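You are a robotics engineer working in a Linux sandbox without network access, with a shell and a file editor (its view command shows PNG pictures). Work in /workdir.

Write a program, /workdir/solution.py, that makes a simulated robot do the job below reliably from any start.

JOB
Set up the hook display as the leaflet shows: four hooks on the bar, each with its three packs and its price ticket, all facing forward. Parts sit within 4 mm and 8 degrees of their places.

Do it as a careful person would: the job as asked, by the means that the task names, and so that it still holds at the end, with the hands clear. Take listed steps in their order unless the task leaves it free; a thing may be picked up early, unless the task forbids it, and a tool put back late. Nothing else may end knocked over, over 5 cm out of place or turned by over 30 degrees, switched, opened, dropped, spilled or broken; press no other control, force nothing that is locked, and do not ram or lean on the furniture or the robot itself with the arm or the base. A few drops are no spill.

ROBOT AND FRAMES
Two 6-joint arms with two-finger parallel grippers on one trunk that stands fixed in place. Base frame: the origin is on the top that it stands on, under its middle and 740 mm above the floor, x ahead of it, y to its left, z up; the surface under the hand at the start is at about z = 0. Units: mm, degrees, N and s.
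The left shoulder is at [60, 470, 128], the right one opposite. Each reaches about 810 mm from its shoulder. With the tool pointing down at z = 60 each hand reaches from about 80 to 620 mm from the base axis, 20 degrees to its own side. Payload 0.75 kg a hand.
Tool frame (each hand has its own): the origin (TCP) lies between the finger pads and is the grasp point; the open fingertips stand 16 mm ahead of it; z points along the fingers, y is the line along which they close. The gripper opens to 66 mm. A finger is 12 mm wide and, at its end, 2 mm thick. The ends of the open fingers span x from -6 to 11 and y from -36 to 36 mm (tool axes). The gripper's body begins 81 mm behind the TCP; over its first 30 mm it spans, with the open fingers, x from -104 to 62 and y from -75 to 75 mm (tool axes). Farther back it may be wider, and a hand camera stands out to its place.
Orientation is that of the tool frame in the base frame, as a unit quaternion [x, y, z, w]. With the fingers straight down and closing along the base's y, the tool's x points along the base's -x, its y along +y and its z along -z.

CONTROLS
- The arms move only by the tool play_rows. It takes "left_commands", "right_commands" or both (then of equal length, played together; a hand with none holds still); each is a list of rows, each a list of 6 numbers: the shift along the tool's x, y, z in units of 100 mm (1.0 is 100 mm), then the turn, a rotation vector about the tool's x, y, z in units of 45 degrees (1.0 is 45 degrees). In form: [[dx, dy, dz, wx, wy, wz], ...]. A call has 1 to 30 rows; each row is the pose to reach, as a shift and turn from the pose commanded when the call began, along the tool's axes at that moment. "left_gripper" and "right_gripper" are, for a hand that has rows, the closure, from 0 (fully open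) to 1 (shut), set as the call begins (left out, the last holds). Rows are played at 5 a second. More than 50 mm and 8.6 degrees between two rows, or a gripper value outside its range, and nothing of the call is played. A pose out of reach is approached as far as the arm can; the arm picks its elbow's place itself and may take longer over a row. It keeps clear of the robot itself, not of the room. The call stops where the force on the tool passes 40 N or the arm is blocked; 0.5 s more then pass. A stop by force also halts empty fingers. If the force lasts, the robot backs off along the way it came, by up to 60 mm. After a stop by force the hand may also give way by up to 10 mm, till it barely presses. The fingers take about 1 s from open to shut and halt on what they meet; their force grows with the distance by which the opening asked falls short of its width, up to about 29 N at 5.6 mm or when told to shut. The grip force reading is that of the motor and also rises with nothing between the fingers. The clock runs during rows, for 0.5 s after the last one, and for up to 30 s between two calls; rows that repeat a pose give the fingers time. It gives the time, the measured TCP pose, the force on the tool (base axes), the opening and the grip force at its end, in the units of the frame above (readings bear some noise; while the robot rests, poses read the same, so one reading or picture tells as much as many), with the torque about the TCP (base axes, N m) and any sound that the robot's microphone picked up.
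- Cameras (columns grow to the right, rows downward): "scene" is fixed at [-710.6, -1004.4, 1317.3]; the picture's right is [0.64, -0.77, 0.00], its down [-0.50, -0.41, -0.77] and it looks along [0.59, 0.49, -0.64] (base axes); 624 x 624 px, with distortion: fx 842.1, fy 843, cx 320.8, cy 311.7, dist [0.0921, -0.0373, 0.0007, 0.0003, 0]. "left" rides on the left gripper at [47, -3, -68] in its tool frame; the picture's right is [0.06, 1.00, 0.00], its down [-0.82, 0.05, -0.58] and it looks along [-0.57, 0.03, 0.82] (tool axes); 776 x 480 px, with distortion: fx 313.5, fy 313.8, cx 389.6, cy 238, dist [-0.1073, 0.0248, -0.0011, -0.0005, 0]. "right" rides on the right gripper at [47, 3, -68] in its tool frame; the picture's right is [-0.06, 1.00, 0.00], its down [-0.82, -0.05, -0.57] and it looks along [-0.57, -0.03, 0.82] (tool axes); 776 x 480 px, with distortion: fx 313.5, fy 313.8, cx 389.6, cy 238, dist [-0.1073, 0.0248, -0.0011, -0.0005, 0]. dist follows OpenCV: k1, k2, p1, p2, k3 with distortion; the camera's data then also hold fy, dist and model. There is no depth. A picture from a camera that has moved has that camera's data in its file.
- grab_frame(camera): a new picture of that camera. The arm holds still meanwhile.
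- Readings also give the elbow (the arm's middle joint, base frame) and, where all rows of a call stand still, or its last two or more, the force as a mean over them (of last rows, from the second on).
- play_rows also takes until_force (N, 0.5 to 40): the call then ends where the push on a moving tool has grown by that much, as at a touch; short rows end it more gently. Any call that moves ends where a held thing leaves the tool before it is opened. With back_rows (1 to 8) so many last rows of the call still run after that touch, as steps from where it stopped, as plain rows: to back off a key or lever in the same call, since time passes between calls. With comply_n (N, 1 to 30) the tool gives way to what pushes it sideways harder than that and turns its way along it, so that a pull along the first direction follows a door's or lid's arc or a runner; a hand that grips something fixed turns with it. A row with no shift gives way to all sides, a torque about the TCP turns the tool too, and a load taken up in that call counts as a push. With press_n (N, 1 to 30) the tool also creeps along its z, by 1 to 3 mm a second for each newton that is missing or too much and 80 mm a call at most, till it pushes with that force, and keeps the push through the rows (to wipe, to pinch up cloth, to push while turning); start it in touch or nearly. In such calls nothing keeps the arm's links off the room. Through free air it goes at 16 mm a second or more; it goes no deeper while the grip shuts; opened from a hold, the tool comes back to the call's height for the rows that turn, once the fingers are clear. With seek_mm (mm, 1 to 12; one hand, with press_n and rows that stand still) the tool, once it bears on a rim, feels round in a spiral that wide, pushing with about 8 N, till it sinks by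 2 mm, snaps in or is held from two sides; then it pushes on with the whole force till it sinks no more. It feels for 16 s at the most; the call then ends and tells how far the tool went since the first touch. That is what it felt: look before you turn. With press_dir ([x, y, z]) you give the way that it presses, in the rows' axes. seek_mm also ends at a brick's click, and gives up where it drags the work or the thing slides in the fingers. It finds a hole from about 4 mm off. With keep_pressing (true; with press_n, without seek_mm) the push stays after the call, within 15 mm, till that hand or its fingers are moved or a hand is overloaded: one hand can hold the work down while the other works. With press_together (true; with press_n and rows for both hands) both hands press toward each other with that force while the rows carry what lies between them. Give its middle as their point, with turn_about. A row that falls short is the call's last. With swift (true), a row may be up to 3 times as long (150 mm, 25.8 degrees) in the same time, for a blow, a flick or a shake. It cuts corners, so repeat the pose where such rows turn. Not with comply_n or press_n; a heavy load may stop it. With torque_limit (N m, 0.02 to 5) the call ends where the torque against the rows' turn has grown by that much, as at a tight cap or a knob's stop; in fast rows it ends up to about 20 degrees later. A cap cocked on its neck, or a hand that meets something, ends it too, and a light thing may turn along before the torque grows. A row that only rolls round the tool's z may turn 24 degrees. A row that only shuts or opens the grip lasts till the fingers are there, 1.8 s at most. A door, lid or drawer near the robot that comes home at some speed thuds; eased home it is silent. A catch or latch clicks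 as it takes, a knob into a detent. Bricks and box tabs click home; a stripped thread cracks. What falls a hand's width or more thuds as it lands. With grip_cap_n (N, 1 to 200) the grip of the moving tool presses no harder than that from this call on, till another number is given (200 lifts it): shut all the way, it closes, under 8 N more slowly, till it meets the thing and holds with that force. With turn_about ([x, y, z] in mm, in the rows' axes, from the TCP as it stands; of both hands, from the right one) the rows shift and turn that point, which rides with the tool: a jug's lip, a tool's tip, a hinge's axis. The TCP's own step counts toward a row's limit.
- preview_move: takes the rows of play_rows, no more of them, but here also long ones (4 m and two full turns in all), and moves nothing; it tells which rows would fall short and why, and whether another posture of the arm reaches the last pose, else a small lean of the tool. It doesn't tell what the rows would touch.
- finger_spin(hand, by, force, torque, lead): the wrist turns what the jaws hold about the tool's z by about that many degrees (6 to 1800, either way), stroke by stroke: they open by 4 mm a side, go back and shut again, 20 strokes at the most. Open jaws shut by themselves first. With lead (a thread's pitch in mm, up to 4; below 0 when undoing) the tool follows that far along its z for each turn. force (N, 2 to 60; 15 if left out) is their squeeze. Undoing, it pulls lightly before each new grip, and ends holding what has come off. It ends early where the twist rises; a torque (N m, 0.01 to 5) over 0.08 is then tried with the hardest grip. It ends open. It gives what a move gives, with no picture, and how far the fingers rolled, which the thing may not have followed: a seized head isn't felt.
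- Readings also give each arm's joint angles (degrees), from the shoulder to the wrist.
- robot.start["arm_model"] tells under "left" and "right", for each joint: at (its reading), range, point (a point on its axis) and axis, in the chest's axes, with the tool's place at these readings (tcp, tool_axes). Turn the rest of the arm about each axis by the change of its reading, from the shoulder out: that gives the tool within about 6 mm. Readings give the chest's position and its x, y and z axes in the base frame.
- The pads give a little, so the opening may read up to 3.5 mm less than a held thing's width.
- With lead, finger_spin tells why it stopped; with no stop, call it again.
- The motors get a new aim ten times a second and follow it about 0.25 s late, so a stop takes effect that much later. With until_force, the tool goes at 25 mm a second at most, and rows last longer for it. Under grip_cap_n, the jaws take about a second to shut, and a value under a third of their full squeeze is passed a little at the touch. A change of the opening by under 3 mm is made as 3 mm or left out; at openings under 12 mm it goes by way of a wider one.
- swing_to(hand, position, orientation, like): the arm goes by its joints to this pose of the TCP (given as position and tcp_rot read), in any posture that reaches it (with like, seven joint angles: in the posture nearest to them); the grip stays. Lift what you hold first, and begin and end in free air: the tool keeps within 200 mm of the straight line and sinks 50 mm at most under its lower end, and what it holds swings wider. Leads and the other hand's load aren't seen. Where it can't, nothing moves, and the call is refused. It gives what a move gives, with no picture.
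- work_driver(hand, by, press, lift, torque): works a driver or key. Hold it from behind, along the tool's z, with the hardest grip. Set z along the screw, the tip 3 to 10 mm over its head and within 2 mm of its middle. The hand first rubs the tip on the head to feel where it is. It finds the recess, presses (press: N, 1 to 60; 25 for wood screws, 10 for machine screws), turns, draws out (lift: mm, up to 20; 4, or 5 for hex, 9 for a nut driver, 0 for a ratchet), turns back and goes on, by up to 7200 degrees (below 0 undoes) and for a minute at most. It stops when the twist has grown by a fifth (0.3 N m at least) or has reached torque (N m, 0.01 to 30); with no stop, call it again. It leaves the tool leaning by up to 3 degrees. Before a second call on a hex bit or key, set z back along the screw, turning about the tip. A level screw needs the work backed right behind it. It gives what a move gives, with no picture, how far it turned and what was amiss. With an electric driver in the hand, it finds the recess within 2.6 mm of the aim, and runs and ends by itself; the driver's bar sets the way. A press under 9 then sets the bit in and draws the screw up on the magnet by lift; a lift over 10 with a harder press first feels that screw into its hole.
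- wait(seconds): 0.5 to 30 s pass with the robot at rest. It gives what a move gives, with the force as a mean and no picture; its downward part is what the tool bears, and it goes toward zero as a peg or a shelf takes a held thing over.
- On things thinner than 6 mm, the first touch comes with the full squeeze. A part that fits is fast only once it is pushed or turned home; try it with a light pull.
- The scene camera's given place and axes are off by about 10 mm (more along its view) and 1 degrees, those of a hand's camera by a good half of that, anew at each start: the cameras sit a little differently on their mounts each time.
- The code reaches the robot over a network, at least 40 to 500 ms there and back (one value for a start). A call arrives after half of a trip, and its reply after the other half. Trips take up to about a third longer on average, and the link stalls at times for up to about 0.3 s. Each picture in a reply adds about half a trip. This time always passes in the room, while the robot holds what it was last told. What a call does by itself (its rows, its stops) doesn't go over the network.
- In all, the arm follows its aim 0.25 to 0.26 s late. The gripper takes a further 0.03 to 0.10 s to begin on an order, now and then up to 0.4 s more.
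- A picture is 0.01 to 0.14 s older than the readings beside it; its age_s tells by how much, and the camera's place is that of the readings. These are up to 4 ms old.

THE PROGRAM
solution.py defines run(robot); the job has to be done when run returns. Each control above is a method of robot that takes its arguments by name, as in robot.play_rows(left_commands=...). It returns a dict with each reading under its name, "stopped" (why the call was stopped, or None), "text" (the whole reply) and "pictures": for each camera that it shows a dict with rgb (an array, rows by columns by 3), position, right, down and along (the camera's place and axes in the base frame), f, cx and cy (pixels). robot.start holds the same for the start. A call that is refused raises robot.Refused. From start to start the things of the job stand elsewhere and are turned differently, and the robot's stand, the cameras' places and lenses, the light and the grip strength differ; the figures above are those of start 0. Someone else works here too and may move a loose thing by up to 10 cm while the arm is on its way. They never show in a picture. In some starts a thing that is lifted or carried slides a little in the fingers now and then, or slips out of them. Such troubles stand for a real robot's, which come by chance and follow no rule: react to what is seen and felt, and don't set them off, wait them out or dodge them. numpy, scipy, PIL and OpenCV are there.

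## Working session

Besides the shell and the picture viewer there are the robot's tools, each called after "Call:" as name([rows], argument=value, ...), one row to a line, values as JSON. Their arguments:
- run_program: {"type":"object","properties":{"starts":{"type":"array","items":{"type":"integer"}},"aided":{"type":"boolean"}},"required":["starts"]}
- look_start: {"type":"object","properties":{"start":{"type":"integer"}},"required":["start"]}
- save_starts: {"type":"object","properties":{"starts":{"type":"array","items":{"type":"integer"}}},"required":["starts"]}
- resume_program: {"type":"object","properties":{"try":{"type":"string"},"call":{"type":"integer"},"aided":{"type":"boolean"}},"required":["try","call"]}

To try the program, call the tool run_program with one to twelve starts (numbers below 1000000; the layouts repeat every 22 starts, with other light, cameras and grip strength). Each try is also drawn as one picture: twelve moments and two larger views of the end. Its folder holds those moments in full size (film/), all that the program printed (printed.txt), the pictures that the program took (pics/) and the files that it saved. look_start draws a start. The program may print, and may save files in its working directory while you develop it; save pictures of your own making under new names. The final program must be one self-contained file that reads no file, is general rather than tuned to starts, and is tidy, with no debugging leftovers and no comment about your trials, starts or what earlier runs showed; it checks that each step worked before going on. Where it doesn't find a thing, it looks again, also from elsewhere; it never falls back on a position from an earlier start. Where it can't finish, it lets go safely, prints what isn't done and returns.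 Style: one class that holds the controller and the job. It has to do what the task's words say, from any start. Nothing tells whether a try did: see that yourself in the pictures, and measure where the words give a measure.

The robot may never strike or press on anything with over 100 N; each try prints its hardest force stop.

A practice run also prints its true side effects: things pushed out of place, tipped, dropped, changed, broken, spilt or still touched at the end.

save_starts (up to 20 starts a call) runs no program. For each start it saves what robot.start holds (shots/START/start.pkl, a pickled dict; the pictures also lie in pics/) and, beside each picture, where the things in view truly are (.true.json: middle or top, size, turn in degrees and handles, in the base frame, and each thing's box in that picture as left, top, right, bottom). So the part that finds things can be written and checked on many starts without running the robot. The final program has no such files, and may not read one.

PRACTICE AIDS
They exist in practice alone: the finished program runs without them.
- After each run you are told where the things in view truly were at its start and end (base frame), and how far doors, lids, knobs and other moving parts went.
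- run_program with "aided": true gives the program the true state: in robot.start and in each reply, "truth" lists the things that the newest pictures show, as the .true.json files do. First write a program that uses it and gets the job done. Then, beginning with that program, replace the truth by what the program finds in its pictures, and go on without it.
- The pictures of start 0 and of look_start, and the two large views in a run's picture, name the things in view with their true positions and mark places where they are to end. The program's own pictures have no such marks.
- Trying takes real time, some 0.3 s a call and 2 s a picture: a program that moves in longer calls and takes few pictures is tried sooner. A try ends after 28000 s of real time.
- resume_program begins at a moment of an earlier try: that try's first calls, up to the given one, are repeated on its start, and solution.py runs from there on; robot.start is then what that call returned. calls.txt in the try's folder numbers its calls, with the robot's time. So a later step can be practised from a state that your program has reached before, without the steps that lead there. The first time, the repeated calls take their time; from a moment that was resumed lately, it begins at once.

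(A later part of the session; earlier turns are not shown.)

```bash
cd /workdir && sed -n 330,740p src/f_job.py
```

```text
            spots, tried = None, set()
            while len(tried) < 16 and (firsts := [move for moves in by_arm for move in itertools.islice(moves, 10)]):
                spots, moves = self.spots(part, rest, avoid) if spots is None else spots, []
                for spot in spots:
                    onward = min((goal.cost + spot.strain(goal.arm, goal.grip) for goal in goals), default=np.inf)
                    far = np.linalg.norm((spot.way[-1] - part.pose)[:2, 3]) / 700
                    aside = np.linalg.norm((spot.way[-1][:3, 3] - self.bench.middle)[:2]) / 150
                    moves += [move._replace(cost=move.cost + spot.cost + far + min(onward, 8 + aside), stations=(spot,))
                              for move in firsts if spot not in tried]
                for move in feasible(moves, 400, tried):
                    tried.add(move.stations[0])
                    yield move, any(feasible([goal._replace(stations=move.stations) for goal in goals]))
            if tried:
                return

    def relay(self, part, avoid=None, makeshift=True):
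        """The best of those moves from which the part can go on; else, as a makeshift, the best."""
        first = None
        for move, leads_on in self.relays(part, avoid):
            if leads_on:
                return move
            first = first or move
        return first if makeshift else None

    def meeting(self, giving, taking):
        """A move that begins as one does and leads to a place in the air where another can take over."""
        def rate(at):
            place = Station(shape, [at], [])
            return sum(place.strain(move.arm, move.grip) + (at[2] @ move.grip.tool[:, 2] + 1) ** 2
                       for move in (giving, taking))

        shape, bodies = giving.part.shape, self.bench.things(giving.part)
        poses = [pose(self.bench.middle + self.dice.uniform((-50, -60, 190), (20, 60, 280)), axes)
                 for axes in Rotation.random(1500, rng=self.dice).as_matrix()]
        for at in sorted(poses, key=rate)[:12]:
            cost = rate(at)
            for one, other in itertools.permutations((giving, taking)):
                links = [Body(*link) for link in other.arm.links(at @ other.grip.tool, other.grip.width)]
                cost += Station(shape, [at], bodies + links).access(one.arm, one.grip)[0]
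            if cost < 2.5:
                return giving._replace(cost=giving.cost + cost, stations=(Station(shape, [at], bodies, taking=taking),))
        return None

    def handover(self, part):
        """A move that passes a part to the other hand, which can then fit it, or else pass it back."""
        def returns():
            for arm, grip in itertools.product(self.arms, part.kind.firm):
                goal = next((goal for goal in goals if goal.arm is not arm and grip.suits(goal.grip)), None)
                if goal:
                    yield Move(grip.cost + goal.cost, arm, part, grip, ())

        pickups, goals = self.pickups(part), sorted(self.goals(part, 60), key=lambda move: move.cost)
        givings = [move for arm in self.arms
                   for move in itertools.islice(feasible([move for move in pickups if move.arm is arm]), 60)]
        for takings in (goals, returns()) if givings else ():
            pairs = sorted(((giving, taking) for taking in takings for giving in givings if giving.arm is not taking.arm),
                           key=lambda pair: pair[0].cost + 1.5 * pair[1].cost)
            for pair in itertools.islice((pair for pair in pairs[:6000] if pair[0].grip.suits(pair[1].grip)), 20):
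                if move := self.meeting(*pair):
                    return move
        return None

    def clear_middle(self, part):
        """A move that makes room for a part where both hands can reach it."""
        def distance(other):
            return np.linalg.norm((other.middle - self.bench.middle)[:2])

        others = [p for p in self.bench.loose() if p is not part and p.slot is None and p.moves < 4 and distance(p) < 150]
        if any(feasible(self.pickups(part))):
            return next(filter(None, (self.relay(p, self.bench.middle) for p in sorted(others, key=distance))), None)
        return None

    def unblock(self, part):
        """A move that clears away a neighbour which keeps the hand from a part."""
        def choices(*gone):
            return len(list(itertools.islice(feasible(self.pickups(part, self.bench.things(part, *gone))), 6)))

        neighbours = sorted((p for p in self.bench.loose() if p is not part and p.kind.name != 'ticket' and p.moves < 4),
                            key=lambda p: np.linalg.norm(p.middle - part.middle))[:4]
        now = choices()
        if choices(*neighbours) > now:
            for count in (1, 2, 3, 4):
                for gone in itertools.combinations(neighbours, count):
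                    if choices(*gone) > now:
                        move = next(filter(None, (self.relay(p, part.middle) for p in gone)), None)
                        if move:
                            return move
        return None

    def in_the_way(self, part):
        """Whether a loose part would hinder the display, or be hard to reach once that is full."""
        bench = self.bench
        if part.kind.name == 'ticket' or part.failures > 5:
            return False
        distance = gap(part.shape, part.pose, DISPLAY, bench.display.pose, 150)
        if distance < 42:
            return True
        if not part.reachable and (distance < 150 or part.middle[0] > bench.origin[0]):
            part.reachable = not part.grips and self.awkwardness(part, bench.fixed + [bench.display]) < 3.5
            return not part.reachable and not any(slot.filled for slot in bench.steps[1])
        return False

    def due(self):
        """The empty slots of the leaflet's first unfinished step."""
        for step in self.bench.steps:
            slots = [slot for slot in step if slot.failures < 6 and self.bench.is_open(slot)]
            if slots:
                return slots
        return []

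    def next_move(self, slots):
        """What hinders is cleared away first; then the parts that are due go to their slots."""
        held = [arm.load for arm in self.arms if arm.load]
        loose = [part for part in self.bench.loose() if part.moves < 7 and not held]
        hindering = sorted(filter(self.in_the_way, loose), key=lambda part: (part.failures, -part.middle[2]))
        wanted = sorted((part for part in held or loose if any(slot.kind is part.kind for slot in slots)),
                        key=lambda part: part.failures + part.moves)
        deliver = functools.partial(self.delivery, slots=slots)
        deliver_well = functools.partial(deliver, bearable=4.5)
        pass_on = functools.partial(self.relay, makeshift=False)
        direct = (deliver_well, [wanted]), (pass_on, wanted), (self.handover, wanted), (deliver, [wanted])
        for planner, parts in (*direct, (self.relay, held)) if held else (
                (self.examine, hindering), (deliver_well, [hindering] * (len(hindering) == 1)),
                (self.relay, hindering), (self.unblock, hindering), *direct,
                (self.examine, wanted), (self.unblock, wanted),
                (self.relay, [part for part in wanted if not part.moves or part.pose[2, 2] < 0.9]),
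                (self.clear_middle, wanted), (self.relay, wanted)):
            move = next(filter(None, map(planner, parts)), None)
            if move:
                return move
        return None

    # -------------------------------------------------------------------------------- handling

    def approach(self, arm, part, grip, tool):
        """The grip, the part's way up and the hand's way in, for the part as it was last seen. A grip
        that was searched for keeps the tool turned as it was, or is searched for afresh."""
        if part not in self.bench.parts:
            raise Setback(f'a {part.kind} is not where it was')
        source = self.source(part)
        if grip.hold:
            grip = grip.hold.grip(grip.shares, (inverse(part.pose) @ tool)[:3, :3])
            for step in (1, 1, 2, 1):
                if source.rate(arm, grip) + 0.1 * grip.skew < 8:
                    grip = source.polish(arm, grip, step, self.dice)[1]
        outside = source.way_in(arm, grip)
        if outside is None:
            raise Setback(f'the hand no longer fits at a {part.kind}')
        return grip, source.way, outside

    def take(self, arm, part, grip):
        """Looks at a part from afar and from near, grips it and lifts it."""
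        grip, way, outside = self.approach(arm, part, grip, part.pose @ grip.tool)
        near, giver = arm.reach(outside), self.other(arm)
        tools = [shifted(outside, Z * up - outside[:3, 2] * back) for back in (20, 50, 80, 110, 140) for up in (0, 40)]
        tools += [arm.frames(near - [0, back, 0, 0, 0, 0])[5] for back in (10, 16)]
        tools += self.outlooks(arm, part.surroundings(), tilts=(-25, 60 if giver.load else 30))
        if abs(arm.width - 66) > 3:
            self.set_fingers(arm, 66)
        _, joints = self.vantage({arm: tools}, part.surroundings(), near)
        if joints is not None:
            self.travel(arm, joints)
            self.look(arm)
        for _ in range(3):
            grip, way, outside = self.approach(arm, part, grip, outside)
            if abs(arm.width - grip.opening) > 3:
                self.set_fingers(arm, grip.opening)
            self.travel(arm, arm.reach(outside))
            before = part.pose
            view = self.look(arm)
            grip, way, outside = self.approach(arm, part, grip, outside)
            if part.seen == view.number and np.linalg.norm(difference(part.pose, before)) < 7:
                break
        else:
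            if not giver.load:
                self.bench.forget(part)
            raise Setback(f'a {part.kind} does not show clearly')
        self.grasp(arm, part, grip, outside)
        if giver.load:
            self.let_go(giver, Station(part.shape, way, self.bench.things() + arm.bodies()[1:]))
        else:
            self.glide(arm, [shifted(arm.tool, (at - way[-1])[:3, 3]) for at in way[-2::-1]])
        self.look(arm)

    def grasp(self, arm, part, grip, outside):
        """Goes in from a pose outside and closes the fingers on a part. Fingertips that are to be
        near the table are set down on it."""
        tool = part.pose @ grip.tool
        above = shifted(tool, Z * max(3 - lowest(hand(tool, grip.opening)), 0))
        self.glide(arm, [outside, above] if np.linalg.norm(difference(outside, arm.tool)) > 4 else [above])
        if np.linalg.norm(self.settle(arm, above, 1.6)) < 5:
            if above[2, 3] > tool[2, 3]:
                self.glide(arm, [between(above, tool, 1.8)], 3, True)
            self.set_fingers(arm, 0, part.kind.squeeze(grip))
        if not grip.least < arm.width < grip.width + 2.5:
            self.set_fingers(arm, grip.opening)
            self.glide(arm, [outside])
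            self.look(arm)
            raise Setback(f'the fingers missed a {part.kind}')
        arm.load, arm.grip = part, grip.closed(inverse(arm.tool) @ tool, arm.width)
        if part.slot:
            part.slot.part, part.slot = None, None

    def let_go(self, arm, station):
        """Opens the fingers and draws the hand back."""
        part, grip = arm.load, copy.copy(arm.grip)
        outside, tool = station.way_in(arm, grip), station.way[-1] @ grip.tool
        arm.load = None
        part.leave(station.slot)
        self.set_fingers(arm, grip.opening, part.kind.squeeze(grip))
        self.glide(arm, [shifted(arm.tool, -28 * tool[:3, 2] if outside is None else (outside - tool)[:3, 3])])

    def put(self, arm, station):
        """Brings the load to a slot, a spot or the other hand, lets go of it there and looks at it."""
        part, slot, taking = arm.load, station.slot, station.taking
        self.travel(arm, arm.reach(station.way[0] @ arm.grip.tool))
        for _ in range(4):
            self.look(arm)
            station = Station(part.shape, slot.way() if slot else station.way, self.bench.things(), slot)
            if station.way_in(arm, arm.grip) is None or not (slot or station.rooms[0].clear([(part.shape, station.way[0])], 10)):
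                raise Setback(f'the {part.kind} cannot be put down as it is held')
            if np.linalg.norm(difference(station.way[0], part.pose, part.shape.middle)) < 6:
                break
            self.carry(arm, station.way[:1])
        if taking:
            self.take(taking.arm, part, taking.grip)
            return
        if slot:
            {'hook': self.seat, 'pack': self.thread, 'ticket': self.insert}[part.kind.name](arm, slot)
        else:
            self.set_down(arm, station.way[-1])
        self.let_go(arm, station)
        self.look(arm)

    def carry(self, arm, way, within=None):
        """Moves the load through some poses of its own. Returns by how much it misses the last."""
        self.glide(arm, [at @ arm.grip.tool for at in way], 10)
        return self.align(arm, way[-1], within)

    def align(self, arm, at, within=None):
        """By how much the load misses a pose, after it was brought to within some mm of it."""
        tool, point = at @ arm.grip.tool, apply(inverse(arm.grip.tool), arm.load.kind.point)
        return difference(tool, arm.tool, point)[:3] if within is None else self.settle(arm, tool, within, point)

    def lower(self, arm, at, rise):
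        """Moves the load slowly to some mm above a pose. Returns how much higher it stays."""
        self.glide(arm, [at @ pose(Z * rise) @ arm.grip.tool], 3, True)
        return -self.align(arm, at @ pose(Z * rise))[2]

    def set_down(self, arm, at):
        """Sets the load on the table."""
        self.carry(arm, [shifted(at, Z * 6)], 2.5)
        self.lower(arm, shifted(at, Z * -1.5), 0)
        arm.load.pose = pose(arm.load.pose[:3, 3] * [1, 1, 0] + at[:3, 3] * Z, at[:3, :3])

    def seat(self, arm, slot):
        """Lowers a hook into its notch on the bar."""
        way = slot.way()
        for _ in range(4):
            self.carry(arm, way[1:2], 2)
            self.look(arm)
            self.align(arm, way[1], (1, 0.8, 3))
            if self.lower(arm, way[2], 8) < 4:
                self.fine_tune(arm, slot)
                self.look(arm)
                if arm.load.pose[2, 3] < way[2][2, 3] + 2.5:
                    return
        self.carry(arm, way[1::-1])
        raise Setback('a hook does not go onto the bar')

    def thread(self, arm, slot):
        """Slides a pack along the prong to its place."""
        way = slot.way()
        self.align(arm, way[0], (4, 1.5, 1.5))
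        for stage in (way[1:3], way[3:4]):
            if np.linalg.norm(self.carry(arm, stage)) > 6:
                self.carry(arm, way[2::-1])
                raise Setback('a pack does not go onto the prong')
        self.look(arm)
        self.fine_tune(arm, slot)

    def fine_tune(self, arm, slot):
        """Brings a hook to the very middle of its notch, or a pack to its very place along the prong."""
        end = slot.way()[-1]
        if slot.kind is HOOKS:
            self.carry(arm, [shifted(end, Z * 3)], (3, 0.5, 3))
            self.lower(arm, end, -1.5)
        else:
            self.carry(arm, [end], (0.5, 1.8, 1.5))

    def keep_watch(self, arm):
        """Brings the other hand to where its camera has the front of this one's load in view."""
        watcher, part = self.other(arm), arm.load
        points = apply(part.pose, part.kind.skin[part.kind.normals[:, 0] < -0.9][::6] - X * 2)
        tools = [tool for _ in range(3) for tool in self.outlooks(watcher, points, 50, (20, 80), (190, 340))]
        joints = self.vantage({watcher: tools}, points)[1]
        if joints is not None:
            self.set_fingers(watcher, 66)
            self.go(watcher, joints)

    def insert(self, arm, slot):
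        """Sticks a ticket into its hook. It taps about till the stem sinks in, while the other hand watches."""
        def measure():
            self.look(arm)
            self.look(self.other(arm))

        self.keep_watch(arm)
        self.carry(arm, slot.way()[1:2])
        for tap in range(30):
            if tap % 3 == 0:
                measure()
            end = slot.way()[-1] @ pose(self.dice.normal(size=3) * (1, 1.3, 0) * min(tap / 12, 0.9))
            self.carry(arm, [end @ pose(Z * 16)], (0.8, 0.8, 2))
            if all(self.lower(arm, end, rise) < stuck for rise, stuck in ((9, 2), (5, 3), (-1, 6))):
                measure()
                if np.linalg.norm(self.align(arm, slot.way()[-1])) < 5:
                    return
            self.carry(arm, slot.way()[1:2])
        self.carry(arm, slot.way()[:1])
        raise Setback('a ticket does not go into its hook')

    def correct(self, slot):
        """Takes hold of a part that sits too far off its place, and sets it right."""
        part = slot.part
        slot.adjustments += 1
        station = Station(part.shape, [part.pose], self.bench.things(part), slot)
        move = cheapest([Move(grip.cost + travel_length(arm.angles, arm.joints(part.pose @ grip.tool)) / 100,
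                              arm, part, grip, (station,)) for arm in self.arms for grip in part.kind.firm])
        if move:
            arm, outside = move.arm, station.way_in(move.arm, move.grip)
            self.set_fingers(arm, move.grip.opening)
            self.travel(arm, arm.reach(outside))
            if self.look(arm).number == part.seen and slot.astray:
                self.grasp(arm, part, move.grip, outside)
                self.carry(arm, [shifted(part.pose, Z * 3)])
                self.look(arm)
                (self.insert if part.kind.name == 'ticket' else self.fine_tune)(arm, slot)
                self.let_go(arm, station)
                self.look(arm)

    # ------------------------------------------------------------------------------------ work

    def advance(self):
        """Makes one move toward the finished display. False once there is none left to make."""
        bench = self.bench
        if not any(arm.load for arm in self.arms):
            self.survey()
            for slot in bench.slots:
                if slot.astray and slot.adjustments < 3:
                    self.correct(slot)
                    return True
        slots = self.due()
        if not slots:
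            return False
        move = self.next_move(slots)
        if move is None:
            for slot in slots:
                slot.failures += 1
            bench.unseen[:] = 1
            return True
        station = move.stations[0]
        try:
            if not move.arm.load:
                self.take(move.arm, move.part, move.grip)
            if station.way_in(move.arm, copy.copy(move.arm.grip)) is not None:
                self.put(move.arm, station)
        except Setback:
            (station.slot if move.arm.load and station.slot else move.part).failures += 1
            raise
        return True

    def work(self):
        for _ in range(120):
            try:
                if not self.advance():
                    break
            except Setback as setback:
                print(f'Setback: {setback}.')

    def finish(self):
        """Puts down what is still held, gets the hands clear and tells how things stand."""
        for arm in sorted(self.arms, key=lambda arm: not arm.load) * 3:
            try:
                if arm.load and (move := self.relay(arm.load)):
                    self.put(arm, move.stations[0])
                if arm.away:
                    self.go(arm, arm.parked)
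            except Setback as setback:
                print(f'Setback: {setback}.')
        undone = [slot.name for slot in self.bench.slots if not slot.done]
        print('Not done: ' + ', '.join(undone) + '.' if undone else 'The display is set up.')

    def run(self):
        if not self.get_ready():
            print('Not done: the stand is nowhere to be seen.')
            return
        self.work()
        self.bench.doubt_all()
        self.work()
        self.finish()


def run(robot):
    Job(robot).run()
```

```bash
cd /workdir && cat src/c_vision.py
```

```text
# ------------------------------------------------------------------------------------- pictures

class View:
    """A picture without distortion, turned upright, and the pose of the camera that took it."""

    maps = {}
    numbers = itertools.count()

    def __init__(self, picture):
        height, width = picture['rgb'].shape[:2]
        self.size = np.array([int(width * 1.16), int(height * 1.1)])
        self.f = picture['f']
        self.centre = (self.size - 1) / 2
        key = (picture['f'], picture['cx'], picture['cy'])
        if key not in View.maps:
            lens = np.array([[self.f, 0, picture['cx']], [0, picture.get('fy', self.f), picture['cy']], [0, 0, 1]])
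            plain = np.array([[-self.f, 0, self.centre[0]], [0, -self.f, self.centre[1]], [0, 0, 1]])
            u, v = cv2.initUndistortRectifyMap(lens, np.array(picture.get('dist', np.zeros(5)), float),
                                               None, plain, tuple(self.size), cv2.CV_32FC1)
            View.maps[key] = u, v, (u > 2) & (u < width - 3) & (v > 2) & (v < height - 3)
        u, v, self.valid = View.maps[key]
        self.rgb = cv2.remap(np.ascontiguousarray(picture['rgb']), u, v, cv2.INTER_CUBIC,
                             borderMode=cv2.BORDER_REPLICATE)
        self.smooth = cv2.GaussianBlur(self.rgb.astype(np.float32), (0, 0), 0.8)
        self.pose = camera_pose(picture)
        self.pivot = np.zeros(3)
        self.anchor, self.spread = self.pose, None
        self.riders = []  # (shape, pose in the camera's frame) of what moves with the camera
        self.number, self.located = next(View.numbers), False
        self._ridges = {}
        hue, saturation, value = cv2.split(cv2.cvtColor(self.smooth / 255, cv2.COLOR_RGB2HSV))
        coloured = self.valid & (saturation * value > 0.075)
        self.tint = {colour: coloured & (abs(wrap(hue - middle)) < span) & (saturation > least)
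                     for colour, (middle, span, _, least) in HUES.items()}
        self.paint = {colour: tint & (saturation > HUES[colour][2]) for colour, tint in self.tint.items()}

    loosen = Body.loosen

    def gradients(self, image):
        """Twice the direction of the edge at each pixel, as cosine and sine, and its strength."""
        gx, gy = (cv2.Sobel(image, -1, *d, scale=0.125) for d in ((1, 0), (0, 1)))
        total = np.ones((1, 3), np.float32)
        c, s = cv2.transform(gx * gx - gy * gy, total), cv2.transform(2 * gx * gy, total)
        energy = cv2.magnitude(c, s) + 1e-6
        floor = (2.0 + 0.022 * cv2.transform(image, total / 3)) ** 2
        return c / energy, s / energy, energy / (energy + floor)

    def ridges(self, shrink):
        """For eight directions, a shrunk map of how near an edge of that direction is."""
        if shrink not in self._ridges:
            base = 2 if shrink > 2 else 1
            image = self.smooth if base == 1 else cv2.resize(self.smooth, None, fx=0.5, fy=0.5,
                                                             interpolation=cv2.INTER_AREA)
            c, s, strength = self.gradients(image)
            width = shrink // base
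            maps = []
            for a in np.arange(8) * np.pi / 4:
                agree = np.maximum(c * math.cos(a) + s * math.sin(a) - 0.6, 0) * 2.5
                spread = cv2.dilate(strength * agree, np.ones((width | 1,) * 2, np.uint8))
                small = cv2.resize(spread, tuple(self.size // shrink), interpolation=cv2.INTER_AREA)
                small = cv2.GaussianBlur(small, (0, 0), 0.7)
                small -= 0.7 * cv2.blur(small, (11, 11))
                maps.append(cv2.copyMakeBorder(small, 1, 1, 1, 1, cv2.BORDER_CONSTANT))
            self._ridges[shrink] = np.array(maps)
        return self._ridges[shrink]

    def ridge_score(self, pixels, normals, shrink):
        """How well pixels with these normals lie on edges."""
        maps = self.ridges(shrink)
        high, wide = maps.shape[1:]
        direction = np.rint(np.arctan2(normals[..., 1], normals[..., 0]) * (8 / np.pi)).astype(np.int32) % 8
        u = np.clip((pixels[..., 0] + 0.5) / shrink + 1, 0, wide - 1).astype(np.int32)
        v = np.clip((pixels[..., 1] + 0.5) / shrink + 1, 0, high - 1).astype(np.int32)
        return maps.ravel()[(direction * high + v) * wide + u]

    @property
    def eye(self):
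        return self.pose[:3, 3]

    def project(self, points):
        """Pixels and depths of points."""
        local = (points - self.eye) @ self.pose[:3, :3]
        depth = local[..., 2]
        return local[..., :2] / np.maximum(depth, 1)[..., None] * self.f + self.centre, depth

    def rays(self, pixels):
        flat = (np.asarray(pixels, float) - self.centre) / self.f
        return np.concatenate([flat, np.ones(flat.shape[:-1] + (1,))], -1) @ self.pose[:3, :3].T

    def on_level(self, pixels, z):
        rays = self.rays(pixels)
        return self.eye + rays * ((z - self.eye[2]) / np.minimum(rays[..., 2:], -1e-3))

    def read(self, image, pixels, outside=0):
        """The values of an image at the nearest pixels."""
        at = np.rint(np.clip(pixels, -1, self.size)).astype(int)
        inside = ((at >= 0) & (at < self.size)).all(-1)
        at = np.clip(at, 0, self.size - 1)
        return np.where(inside, image[at[..., 1], at[..., 0]], outside)

    def hidden(self, points, bodies, own=None):
        """Which points lie behind the bodies or behind what rides with the camera."""
        hidden = np.zeros(len(points), bool)
        rays = points - self.eye
        length = np.linalg.norm(rays, axis=1)
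        rays = rays / length[:, None]
        placed = [(b.shape, b.pose, -0.15 if b is own else 0.4) for b in bodies]
        placed += [(shape, self.pose @ at, 0.8) for shape, at in self.riders]
        for shape, at, margin in placed:
            to = apply(at, shape.middle) - self.eye
            ahead = np.clip(rays @ to, 0, length)
            near = ~hidden & (to @ to - 2 * ahead * (rays @ to) + ahead ** 2 < (shape.radius + 1) ** 2)
            if near.any():
                back = inverse(at)
                hidden[near] = shape.hides(apply(back, self.eye), apply(back, points[near]), margin)
        return hidden

    def edges(self, body, others=(), gap=3.0):
        """Indices of a body's edge samples in sight, about a gap of pixels apart, and which of
        them lie on its outline."""
        shape = body.shape
        eye = apply(inverse(body.pose), self.eye)
        index = np.flatnonzero(shape.real)
        to_eye = eye - shape.points[index]
        facing = np.einsum('nkj,nj->nk', shape.sides[index], to_eye) > 0
        outline = facing[:, 0] != facing[:, 1]
        keep = np.where(shape.rounded[index], outline, facing.any(1))
        index, outline = index[keep], outline[keep]
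        points = apply(body.pose, shape.points[index])
        pixels, depth = self.project(points)
        ahead = self.project(points + shape.along[index] @ body.pose[:3, :3].T * shape.spacing)[0]
        keep = ((depth > 15) & (self.read(self.valid, pixels) > 0)
                & (shape.rank[index] * gap < np.linalg.norm(ahead - pixels, axis=1)))
        index, outline, points = index[keep], outline[keep], points[keep]
        keep = ~self.hidden(points, [body] + [b for b in others if b is not body], body)
        return index[keep], outline[keep]

    def trace(self, body, index):
        """Points, pixels and outward picture normals of edge samples."""
        shape, rotation = body.shape, body.pose[:3, :3]
        points = apply(body.pose, shape.points[index])
        across = np.cross(points - self.eye, shape.along[index] @ rotation.T)
        across *= np.where((across * (shape.sides[index].sum(1) @ rotation.T)).sum(1) < 0, -1, 1)[:, None]
        return points, self.project(points)[0], unit(across @ self.pose[:3, :2])

    def rim(self, body, others=(), gap=3.0):
        """The same for the samples in sight on a body's outline."""
        index, outline = self.edges(body, others, gap)
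        return self.trace(body, index[outline])

    def search(self, pixels, normals, reach):
        """Offset along each normal to the likeliest edge within reach, and that edge's strength."""
        half = int(np.ceil(reach)) + 2
        steps = np.arange(-half, half + 1)
        line = pixels[:, None] + normals[:, None] * steps[:, None]
        along = np.c_[normals[:, 1], -normals[:, 0]][:, None] * 1.3
        strips = [cv2.remap(self.smooth, (line + k * along).astype(np.float32), None, cv2.INTER_LINEAR,
                            borderMode=cv2.BORDER_REPLICATE) for k in (-1, 0, 1)]
        mean = sum(strips) / 3
        across = np.linalg.norm(mean[:, 2:] - mean[:, :-2], axis=2) / 2
        askew = np.linalg.norm(strips[2] - strips[0], axis=2)[:, 1:-1] / 2.6
        slope = np.maximum(across - askew, 0) / (2.0 + 0.022 * mean[:, 1:-1].mean(2))
        peak = (across[:, 1:-1] >= across[:, :-2]) & (across[:, 1:-1] > across[:, 2:])
        strength = slope[:, 1:-1] ** 2 / (1 + slope[:, 1:-1] ** 2) * peak
        best = (strength * (1 + 0.1 * np.log1p(slope[:, 1:-1]))
                * np.exp(-(steps[2:-2] / reach) ** 2)).argmax(1)
        rows = np.arange(len(pixels))
        before, top, after = (across[rows, best + k] for k in range(3))
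        fine = np.clip((before - after) / np.minimum(2 * (before - 2 * top + after), -1e-6), -0.5, 0.5)
        return steps[2:-2][best] + fine, strength[rows, best]

    def support(self, body, others=(), within=1.5):
        """The share of a body's outline that lies on edges, and how many samples are in sight."""
        _, pixels, normals = self.rim(body, others)
        if not len(pixels):
            return 0.0, 0
        offset, strength = self.search(pixels, normals, 2.0)
        return float(np.mean((abs(offset) < within) * np.minimum(strength / 0.5, 1))), len(pixels)

    def sees(self, body, points, normals, others):
        """Which points on a body's surface face the camera, which are in sight, and their pixels."""
        eye = apply(inverse(body.pose), self.eye)
        facing = (unit(eye - points) * normals).sum(1) > 0.15
        facing[facing] = ~body.shape.hides(eye, points[facing], -0.15)
        points = apply(body.pose, points)
        pixels, depth = self.project(points)
        seen = facing & (depth > 15) & (self.read(self.valid, pixels) > 0)
        seen[seen] = ~self.hidden(points[seen], [b for b in others if b is not body])
        return facing, seen, pixels

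    def rate(self, kind, poses, shrink, paint):
        """How well the edges, and a blurred mask of its colour, show a part at each of many poses."""
        shape, index = kind.shape, kind.sample
        local = (inverse(self.pose) @ poses)[:, :3].astype(np.float32)
        eyes = -np.einsum('nji,nj->ni', local[:, :, :3], local[:, :, 3])

        def facing(points, normals):
            return eyes @ normals.T.astype(np.float32) > (points * normals).sum(1)

        def placed(vectors, weight, n, m):
            return (local @ np.c_[vectors, np.full(len(vectors), weight)].T.astype(np.float32))[n, :, m]

        one, other = (facing(shape.points[index], shape.sides[index, k]) for k in (0, 1))
        n, m = np.nonzero(np.where(shape.rounded[index], one != other, one | other))
        points, along = placed(shape.points[index], 1, n, m), placed(shape.along[index], 0, n, m)
        flat = points[:, :2] / np.maximum(points[:, 2:], 1)
        normals = (along[:, :2] - flat * along[:, 2:])[:, ::-1] * np.float32([1, -1])
        found = self.ridge_score(flat * self.f + self.centre, normals, shrink)
        score = np.bincount(n, found * np.minimum(np.hypot(*normals.T), 1), len(poses)) / len(n) * len(poses)
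        if paint is not None:
            plain = np.flatnonzero(~kind.printed)[::4]
            n, m = np.nonzero(facing(kind.skin[plain], kind.normals[plain]))
            points = placed(kind.skin[plain], 1, n, m)
            found = self.read(paint, points[:, :2] / np.maximum(points[:, 2:], 1) * self.f + self.centre)
            score += 0.5 * np.bincount(n, found, len(poses)) / (np.bincount(n, None, len(poses)) + 2)
        return score

    def guesses(self, kind, pixels, rests, paint, dice, count=4000):
        """The few poses, best first, in which a part that rests in one of these ways on the table
        and covers some of these pixels matches the picture best."""
        def spun(poses, degrees):
            out = poses.copy()
            out[:, :3, :3] = Rotation.from_rotvec(degrees, degrees=True).as_matrix() @ poses[:, :3, :3]
            out[:, :3, 3] += (poses[:, :3, :3] - out[:, :3, :3]) @ kind.shape.middle
            return out

        poses = spun(rests[dice.integers(len(rests), size=count)], np.outer(dice.uniform(0, 360, count), Z))
        marks = kind.skin[~kind.printed] if kind.colour else kind.shape.points[kind.shape.real]
        marks = np.einsum('nij,nj->ni', poses[:, :3, :3], dice.choice(marks, count)) + poses[:, :3, 3]
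        poses[:, :3, 3] += self.on_level(dice.choice(pixels, count), marks[:, 2:]) - marks
        scale = np.median((poses[:, :3, 3] - self.eye) @ self.pose[:3, 2]) / self.f
        tumbling = len(rests) > 10
        ends = np.c_[[kind.shape.low, kind.shape.high], [1, 1]]
        for shrink, blur in ((8, 7), (8, 4), (4, 3), (4, 2), (2, 0)):
            order = np.argsort(-self.rate(kind, poses, shrink, paint))[:300]
            spots = (poses[order] @ ends.T).reshape(len(order), -1)
            leaders = []
            for k in range(len(order)):
                if (np.linalg.norm(spots[leaders] - spots[k], axis=1) > (blur or 5) * 1.5 * scale).all():
                    leaders.append(k)
                    if len(leaders) == 24:
                        break
            poses = poses[order[leaders]]
            if blur:
                step = 0.6 * blur * scale
                jitter = dice.normal(size=(len(poses) * 40, 6)) * [1, 1, 0.3, 0.2, 0.2, 1.5]
                if tumbling:
                    jitter = dice.normal(size=jitter.shape) * [1, 1, 1, 3, 3, 1.5]
                tried = spun(np.repeat(poses, 40, 0), jitter[:, 3:] * step)
                tried[:, :3, 3] += jitter[:, :3] * step
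                poses = np.vstack([poses, tried])
        return poses

    def silhouette(self, placed, grow=0):
        """Mask of the pixels that the given (shape, pose) pairs cover."""
        mask = np.zeros(self.size[::-1], np.uint8)
        for shape, at in placed:
            local = inverse(self.pose) @ at
            for solid in shape.solids:
                corners = apply(local, solid.corners)
                front = corners[:, 2] > 8
                if not front.any():
                    continue
                if not front.all():
                    a, b = corners[front][:, None], corners[~front][None]
                    cut = a + (b - a) * ((a[..., 2:] - 8) / (a[..., 2:] - b[..., 2:]))
                    corners = np.vstack([corners[front], cut.reshape(-1, 3)])
                pixels = corners[:, :2] / corners[:, 2:] * self.f + self.centre
                cv2.fillConvexPoly(mask, cv2.convexHull((pixels * 8).astype(np.int32)), 1, shift=3)
        if grow:
            kernel = cv2.getStructuringElement(cv2.MORPH_ELLIPSE, (2 * abs(grow) + 1,) * 2)
            mask = cv2.dilate(mask, kernel) if grow > 0 else cv2.erode(mask, kernel)
        return mask > 0


def fit(views, bodies, others=(), reaches=(8, 5, 3, 2, 2), gap=3.0):
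    """Moves the loosened views and bodies till the bodies' edges lie on those in the pictures."""
    loose = [item for item in (*views, *bodies) if item.spread is not None]
    slot = {id(item): slice(6 * k, 6 * k + 6) for k, item in enumerate(loose)}
    everything = list(bodies) + [b for b in others if b not in bodies]
    normal_matrix = np.zeros((6 * len(loose),) * 2)
    for reach in reaches:
        matches = []
        for view, body in itertools.product(views, bodies):
            if view.spread is None and body.spread is None:
                continue
            index, outline = view.edges(body, everything, gap)
            if len(index) > 3:
                _, pixels, normals = view.trace(body, index)
                offset, strength = view.search(pixels, normals, reach)
                matches.append((view, body, body.shape.points[index], normals,
                                (pixels * normals).sum(1) + offset, strength * np.where(outline, 1, 0.7)))
        for scale in (0.6 * reach, 0.4 * reach, 0.3 * reach):
            normal_matrix = np.zeros((6 * len(loose),) * 2)
            pull = np.zeros(6 * len(loose))
            for item in loose:
                k = slot[id(item)]
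                normal_matrix[k, k] = np.diag(item.spread ** -2.0)
                pull[k] = difference(item.anchor, item.pose, item.pivot) / item.spread ** 2
            for view, body, local, normals, found, strength in matches:
                points = apply(body.pose, local)
                pixels, depth = view.project(points)
                miss = found - (pixels * normals).sum(1)
                weight = strength / (1 + (miss / scale) ** 2) ** 2 / (0.6 * reach) ** 2
                lean = -((pixels - view.centre) * normals).sum(1) / view.f
                slope = np.c_[normals, lean] @ view.pose[:3, :3].T * (view.f / np.maximum(depth, 10))[:, None]
                rows = [(slot[id(item)], sign * np.c_[slope, np.radians(
                            np.cross(points - apply(item.pose, item.pivot), slope))])
                        for item, sign in ((view, -1), (body, 1)) if item.spread is not None]
                for k, a in rows:
                    pull[k] += a.T @ (weight * miss)
                    for j, b in rows:
                        normal_matrix[k, j] += a.T @ (weight[:, None] * b)
            step = np.linalg.solve(normal_matrix, pull)
            for item in loose:
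                item.pose = nudged(item.pose, step[slot[id(item)]], apply(item.pose, item.pivot))
    doubt = np.linalg.inv(normal_matrix)
    for item in loose:
        item.doubt = doubt[slot[id(item)], slot[id(item)]]


def hunt(view, item, bodies, others=(), tries=3):
    """Searches the spread of a loosened item (the view or one body) for the pose that the picture
    supports best, and leaves the item there. Returns that support."""
    everything = list(bodies) + [b for b in others if b not in bodies]
    dice = np.random.default_rng(0)
    traces = [view.trace(b, view.edges(b, everything, 4.0)[0]) for b in bodies]
    points, pixels, normals = (np.vstack([t[k] for t in traces]) for k in range(3))
    if len(points) < 10:
        return 0.0
    keep = dice.permutation(len(points))[:260]
    points, pixels, normals = points[keep], pixels[keep], normals[keep]
    start, pivot = item.pose, apply(item.pose, item.pivot)
    sign = -0.1 if item is view else 0.1
    motion = np.array([(view.project(apply(nudged(np.eye(4), sign * e, pivot), points))[0] - pixels) * 10
                       for e in np.eye(6)])
    effect = np.einsum('kni,ni->kn', motion, normals)
    effect = effect @ effect.T / len(points)
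    offset = difference(start, item.anchor, item.pivot)
    steps = np.vstack([np.zeros(6), dice.normal(size=(2500, 6)) * item.spread - offset])
    for shrink, blur in ((8, 7), (8, 4), (4, 3), (4, 2), (2, 1.2), (2, 0)):
        moved = pixels.astype(np.float32) + (steps @ motion.reshape(6, -1)).astype(np.float32).reshape(
            len(steps), -1, 2)
        score = view.ridge_score(moved, normals, shrink).mean(1)
        score -= 0.003 * (((steps + offset) / item.spread) ** 2).sum(1)
        leaders = []
        for k in np.argsort(-score)[:400]:
            gaps = steps[k] - np.array(leaders).reshape(-1, 6)
            if (np.einsum('ni,ij,nj->n', gaps, effect, gaps) > (blur or 3) ** 2).all():
                leaders.append(steps[k])
                if len(leaders) == 20:
                    break
        steps = np.array(leaders)
        if blur:
            scatter = np.linalg.inv(np.diag(3 / item.spread ** 2) + 4 * effect / blur ** 2)
            jitter = dice.multivariate_normal(np.zeros(6), scatter, (len(steps), 70))
            steps = np.vstack([steps, (steps[:, None] + jitter).reshape(-1, 6)])
    held = [(x, x.spread) for x in (view, *bodies) if x is not item]
    for x, _ in held:
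        x.spread = None
    results = []
    for step in steps[:tries]:
        item.pose = nudged(start, step, pivot)
        fit([view], bodies, others, (5, 3, 2, 2))
        found = np.array([view.support(b, everything) for b in bodies])
        total = found[:, 0] @ found[:, 1]
        stray = ((difference(item.pose, item.anchor, item.pivot) / item.spread) ** 2).sum()
        share = total / max(found[:, 1].sum(), 1)
        results.append((total / (found[:, 1].sum() + 20) - 0.003 * stray, share, item.pose, item.doubt))
    for x, spread in held:
        x.spread = spread
    _, share, item.pose, item.doubt = max(results, key=lambda r: r[0])
    return share
```

```bash
cd /workdir && cat dev/ev.sh dev/lg.sh dev/m.py dev/sub.py dev/dry.py dev/par.sh; ls runs | tail -30; du -sh runs; df -h . | tail -1; nproc; free -g
```

```text
#!/bin/bash
# ev.sh run [from] [to] : events
grep -E "MOVE|SETBACK|REPLY|CORRECT|Error|ready" /workdir/runs/$1/log.txt | grep -v "None ..stops so far[^]]*N.]" | awk -v a=${2:-0} -v b=${3:-99999} '{n=substr($1,2)+0} n>=a&&n<=b' | sed -E 's/ r[0-9]+ c[0-9]+//; s/ +/ /g; s/\[ /[/g; s/\(the readings.*//; s/; the commanded.*//; s/approach/a/; s/closing/c/; s/([0-9]{2})\.[0-9]?/\1/g' | cut -c1-${W:-150}
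#!/bin/bash
# lg.sh run from to : full log
awk -v a=$2 -v b=$3 '/^\[/{n=substr($1,2)+0} n>=a&&n<=b' /workdir/runs/$1/log.txt | grep -v "None ..stops so far[^]]*N.]" | sed -E 's/ t[0-9]+ r[0-9]+ c[0-9]+//; s/ +/ /g; s/\[ /[/g; s/ \]/]/g; s/ unseen=0//' | cut -c1-${W:-170}
# m.py run scale cols n n n : montage of overlays
import sys,cv2,numpy as np,glob
run,sc,cols=sys.argv[1],float(sys.argv[2]),int(sys.argv[3]); fs=sorted(glob.glob(f'/workdir/runs/{run}/ov/*.jpg'))
ims=[cv2.resize(cv2.imread(min(fs,key=lambda f:abs(int(f[-8:-4])-int(n)))),None,fx=sc,fy=sc,interpolation=cv2.INTER_AREA) for n in sys.argv[4:]]
while len(ims)%cols: ims.append(ims[0]*0)
cv2.imwrite('/workdir/tmp/m.png',np.vstack([np.hstack(ims[i:i+cols]) for i in range(0,len(ims),cols)]))
def sub(f,a,b):
    f='/workdir/src/'+f if '/' not in f else f
    s=open(f).read(); assert s.count(a)==1,(f,a,s.count(a)); open(f,'w').write(s.replace(a,b))

def block(f,start,end,new):
    f='/workdir/src/'+f if '/' not in f else f
    s=open(f).read(); assert s.count(start)==1,(start,s.count(start)); i=s.index(start); j=s.index(end,i+1) if end else len(s)
    open(f,'w').write(s[:i]+new+s[j:])
# dry.py layout [-v]: planner dry run on a surveyed state (no pictures, perfect motion)
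from devjob import *
import replay,glob
class Dry(Dev):
    def log(s,*a):
        s.lines.append(f'[c{time.process_time():.0f}] '+' '.join(map(str,a)))
        if '-v' in sys.argv: print(s.lines[-1],flush=True)
    def save(s,n): pass
    def survey(s): pass
    def play(s,arm,poses,**o): return {}
    def follow(s,arm,path,touching=False):
        arm.read=arm.frames(path[-1])[5]; s.rows+=len(path)+5
        if arm.load: arm.load.pose=arm.tool@inverse(arm.grip.tool)
    def set_fingers(s,arm,w,squeeze=200): arm.width=w or s.cur.least+1; s.rows+=8
    def look(s,arm):
        for p in s.bench.parts: p.seen=arm.view.number
        s.nl+=1
        return arm.view
    def take(s,arm,part,grip): s.cur=grip; Job.take(s,arm,part,grip)
    def next_move(s,slots):
        open(f'tmp/dry_last{s.L}.pkl','wb').write(s.state())
        m=Dev.next_move(s,slots)
        if m is None: raise SystemExit
        s.nm+=1; s.worst=max(s.worst,m.cost)
        if s.nm>48: raise SystemExit
        return m
    def grasp(s,arm,part,grip,outside): s.cur=grip; Job.grasp(s,arm,part,grip,outside)
    put=Job.put; settle=Job.settle; carry=Job.carry; lower=Job.lower
def state(L):
    f=glob.glob(f'runs/01[34]_start{L+22}/st/surveyed.pkl')
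    if f: return f[0]
    f=f'tmp/L{L}.pkl'
    if not os.path.exists(f):
        j=replay.replay(f'011_start{L}'); del j.photograph; open(f,'wb').write(j.state())
    return f
def dry(L):
    s=Dry.load(state(L)); s.robot=replay.Fake(); s.rows=s.nl=s.nm=s.worst=0; s.lines=[]; s.L=L
    s.bench.steps=display_slots(s.bench.origin); s.bench.slots=sum(s.bench.steps,[])
    try: s.work()
    except SystemExit: pass
    open(f'tmp/dry{L}.txt','w').write('\n'.join(s.lines))
    print(L,'moves',s.nm,'rows',s.rows,'looks',s.nl,'cpu %.0f'%time.process_time(),'undone',[x.name for x in s.bench.slots if not x.filled][:3],'parts',len(s.bench.parts))
if __name__=='__main__': dry(int(sys.argv[1]))
#!/bin/bash
# par.sh script args... : runs script once per arg, two at a time
s=$1; shift; printf '%s\n' "$@" | xargs -P2 -I{} sh -c "python $s {} > /workdir/tmp/par_\$(echo {} | tr ' /' '__').txt 2>&1"; for a in "$@"; do cat "/workdir/tmp/par_$(echo $a | tr ' /' '__').txt"; done
013_start28
013_start29
013_start30
013_start31
014_start32
014_start33
014_start34
014_start35
014_start37
014_start39
014_start42
014_start43
015_start0
015_start5
016_start10
017_start10
018_start0
018_start28
018_start30
018_start5
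019_start0
020_start0
021_start0
021_start5
022_start5
023_start5
024_start10
024_start11
024_start3
024_start7
5.9G	runs
/dev/vda        252G  7.4G   74G  10% /
2
               total        used        free      shared  buff/cache   available
Mem:               3           0           3           0           0           3
Swap:              0           0           0
```

```bash
cd /workdir && cat runs/024_start7/keys.txt | cut -c1-2500; echo; grep -h "out of reach" runs/024_start*/log.txt | sed -E 's/.*(out of reach.*)/\1/' | sed -E 's/[0-9]+(\.[0-9]+)?/N/g' | cut -c1-260 | sort | uniq -c | sort -rn | head -12
```

```text
{'stopped': None, 'text': 'taken', 'taken': ''}

   1173 out of reach, approached as far as the arm can: row N (row N: joint N at its end (N is at the shoulder); short by N mm and N degrees)', 'stops so far: N, the hardest at N N']
    491 out of reach, approached as far as the arm can: row N (row N: joint N, N at its end (N is at the shoulder); short by N mm and N degrees)', 'stops so far: N, the hardest at N N']
    257 out of reach, approached as far as the arm can: row N (row N: the arm is stretched; short by N mm and N degrees)', 'stops so far: N, the hardest at N N']
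    158 out of reach, approached as far as the arm can: row N (row N: the arm would meet the robot's body; short by N mm and N degrees)", 'stops so far: N, the hardest at N N']
     36 out of reach, approached as far as the arm can: row N (row N: joint N at its end (N is at the shoulder); short by N mm and N degrees)', 'stops so far: N, the hardest at N N', 'stopped in row N (left hand): the force on the tool passed its limit at N N (the rea
     32 out of reach, approached as far as the arm can: row N (row N: the arm can't take that pose from this posture; short by N mm and N degrees)", 'stops so far: N, the hardest at N N']
     22 out of reach, approached as far as the arm can: row N (row N: the arm would meet the robot's body; short by N mm and N degrees)"]
     16 out of reach, approached as far as the arm can: row N (row N: the arm is stretched; short by N mm and N degrees)']
     14 out of reach, approached as far as the arm can: row N (row N: the arm is stretched; short by N mm and N degrees)', 'stops so far: N, the hardest at N N', 'stopped in row N (left hand): the force on the tool passed its limit at N N (the readings are from after 
      6 out of reach, approached as far as the arm can: row N (row N: the arm would meet the robot's body; short by N mm and N degrees)", 'stops so far: N, the hardest at N N', 'stopped in row N (left hand): the force on the tool passed its limit at N N (the readings 
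      4 out of reach, approached as far as the arm can: row N (row N: joint N, N, N at its end (N is at the shoulder); short by N mm and N degrees)', 'stops so far: N, the hardest at N N']
      2 out of reach, approached as far as the arm can: row N (row N: the arm would meet the other arm; short by N mm and N degrees)', 'stops so far: N, the hardest at N N']
```

```bash
cd /workdir && for r in 3 7 10 11; do echo == $r; grep -c "out of reach" runs/024_start$r/log.txt; grep "out of reach" runs/024_start$r/log.txt | head -4 | cut -c1-420; done; grep -h "out of reach" runs/02[0-3]_*/log.txt runs/01[5-9]_*/log.txt | cut -c1-300 | head
```

```text
== 3
805
[1861 t6927] REPLY None ["left hand out of reach, approached as far as the arm can: row 4 (row 4: the arm would meet the robot's body; short by 4.0 mm and 0.0 degrees)"]
[1895 t7021] REPLY None ["left hand out of reach, approached as far as the arm can: row 6 (row 6: the arm would meet the robot's body; short by 4.0 mm and 0.0 degrees)"]
[1906 t7049] REPLY None ["left hand out of reach, approached as far as the arm can: row 8 (row 8: the arm would meet the robot's body; short by 3.0 mm and 0.0 degrees)"]
[2014 t7299] REPLY None ["left hand out of reach, approached as far as the arm can: row 5 (row 5: the arm would meet the robot's body; short by 3.0 mm and 0.0 degrees)"]
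== 7
1415
[323 t616] REPLY None ["left hand out of reach, approached as far as the arm can: row 4 (row 4: the arm would meet the robot's body; short by 4.0 mm and 0.0 degrees)"]
[343 t641] REPLY None ['left hand out of reach, approached as far as the arm can: row 1 (row 1: the arm is stretched; short by 5.0 mm and 0.0 degrees)']
[345 t642] REPLY None ['left hand out of reach, approached as far as the arm can: row 1 (row 1: the arm is stretched; short by 23.0 mm and 8.0 degrees)']
[351 t650] REPLY None ['left hand out of reach, approached as far as the arm can: row 3 (row 3: the arm is stretched; short by 4.0 mm and 1.0 degrees)']
== 10
0
== 11
0
[618 t1262] REPLY None ['right hand out of reach, approached as far as the arm can: row 5 (row 5: the arm is stretched; short by 9.0 mm and 1.0 degrees)']
```

```bash
cd /workdir && W=200 dev/lg.sh 024_start7 305 360 | cut -c1-200; W=200 dev/lg.sh 024_start11 610 625
```

```text
[308] look right 0.2s loc=1 [-0.6 -0.5 0.1 0.1 0.1 -0.] unseen=28 inhand=[-0.1 -0.1 -0.1 0.2 -0.2 0.1] w=46.7
[308] settle((4, 1.5, 1.5)) [0.4 0.8 0.8 -0.2 0.1 0.1] -> [0.4 0.8 0.8 -0.2 0.1 0.1] in 0
[309] carry to [342.2 -247. 173.5] miss [0.5 -0.1 -0.2] F=[-3.2 -2.9 -1.3]
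[310] carry to [413.8 -247. 172.] miss [0.3 0. 0.1] F=[-3.1 -1.2 -1.2]
[311] look right 0.2s loc=0 unseen=28 inhand=[0. 0. 0.2 -0. 0.2 0.1] w=46.7
[312] settle((0.5, 1.8, 1.5)) [0.2 -0.3 0.6 -0.2 -0. -0.] -> [0.2 -0.3 0.6 -0.2 -0. -0.] in 0
[312] carry to [413.8 -247.2 168.2] miss [0.2 -0.3 0.6] F=[-0.3 0.2 1.7]
[315] look right 0.3s loc=1 [0.5 0.6 -0.3 -0. -0. -0.1] unseen=28
[315] PUT yellow pack [414.7 -246.7 141.3] err [0.9 0.7 -1.1 -0.1 -0.2 -0.] seen True | true display hook [384.0, -249.0, 196.0] yaw -90.0 tilt 2
[315] MOVE left green pack [123.2 345.1 51.1] -> green pack 1 cost 1.1 approach [0.3 0. -1.] closing [-0. -1. -0.] plan 0.5s
[320] look left 0.2s loc=1 [0.4 0.6 0.4 0. 0.3 -0.] unseen=28
[322] look left 0.1s loc=0 unseen=28
[323 t616] REPLY None ["left hand out of reach, approached as far as the arm can: row 4 (row 4: the arm would meet the robot's body; short by 4.0 mm and 0.0 degrees)"]
[326] settle(1.6) [1.5 1.3 -8.5 0.2 -0.2 -0.1] -> [0.8 0.3 -7.8 -0.4 -0.2 -0.] in 3
[329] look left 0.1s loc=0 unseen=28
[329] SETBACK the fingers missed a green pack
[329] MOVE left green pack [124.1 346.9 52.] -> green pack 1 cost 1.0 approach [0.5 0. -0.9] closing [-0. -1. -0.] plan 0.5s
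[331] look left 0.1s loc=0 unseen=28
[333] look left 0.1s loc=0 unseen=28
[337] settle(1.6) [0.7 1. -7.6 -0.1 0.2 0.] -> [0.6 0.2 -7.1 -0.2 0.2 0.] in 3
[340] look left 0.1s loc=0 unseen=28
[340] SETBACK the fingers missed a green pack
[340] MOVE left green pack [109.1 -144.3 51.] -> green pack 1 cost 1.5 approach [0.3 0. -0.9] closing [0. 1. 0.] plan 0.6s
[342] look left 0.2s loc=1 [-0.9 0.8 1. -0.1 0.2 -0.] unseen=28
[343 t641] REPLY None ['left hand out of reach, approached as far as the arm can: row 1 (row 1: the arm is stretched; short by 5.0 mm and 0.0 degrees)']
[344] look left 0.2s loc=1 [-0.2 -0. -0. 0. -0. -0.] unseen=28
[345 t642] REPLY None ['left hand out of reach, approached as far as the arm can: row 1 (row 1: the arm is stretched; short by 23.0 mm and 8.0 degrees)']
[349] settle(1.6) [-53.6 -37.4 -108.5 0. 1. 44.9] -> [-37.3 -63.5 -110.9 11.4 -9.9 60.4] in 3
[351 t650] REPLY None ['left hand out of reach, approached as far as the arm can: row 3 (row 3: the arm is stretched; short by 4.0 mm and 1.0 degrees)']
[353] look left 0.2s loc=1 [-0.9 0.6 -0.6 -0.2 -0.1 0.] unseen=28
[353] SETBACK the fingers missed a green pack
[353] MOVE left green pack [124.3 347.3 51.7] -> green pack 1 cost 2.1 approach [0.6 0. -0.8] closing [-0. -1. -0.] plan 0.5s
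[354 t653] REPLY None ['left hand out of reach, approached as far as the arm can: row 1 (row 1: the arm is stretched; short by 5.0 mm and 2.0 degrees)']
[355] look left 0.2s loc=1 [0.4 0.1 0.5 -0.1 -0. -0.] unseen=28
[356 t654] REPLY None ['left hand out of reach, approached as far as the arm can: row 1 (row 1: the arm is stretched; short by 40.0 mm and 7.0 degrees)']
[357 t655] REPLY None ['left hand out of reach, approached as far as the arm can: row 1 (row 1: the arm is stretched; short by 9.0 mm and 0.0 degrees)']
[358] look left 0.2s loc=1 [0.3 -0.2 0.4 -0. 0.1 -0.] unseen=28
[359 t656] REPLY None ['left hand out of reach, approached as far as the arm can: row 1 (row 1: the arm is stretched; short by 39.0 mm and 6.0 degrees)']
[360 t658] REPLY None ['left hand out of reach, approached as far as the arm can: row 3 (row 3: the arm is stretched; short by 32.0 mm and 0.0 degrees)']
[611] look right 2.9s loc=1 [-0.6 -0.5 -0.2 0.1 -0. 0.1] unseen=1126
[614] look left 3.3s loc=1 [0.5 -0.3 -0. 0. 0. -0.] unseen=867
[616] look left 3.1s loc=1 [-0.1 0.4 1.1 0. -0.1 -0.1] unseen=675
[621] look right 3.5s loc=1 [-0.2 -0.1 0.8 -0.1 0.1 -0.2] unseen=513
[623] look right 3.8s loc=1 [-0. -0. -0.2 0. -0.1 0.1] unseen=418
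[625] look right 1.2s loc=1 [0.2 0.1 0.2 -0. 0.2 -0.] unseen=321
```

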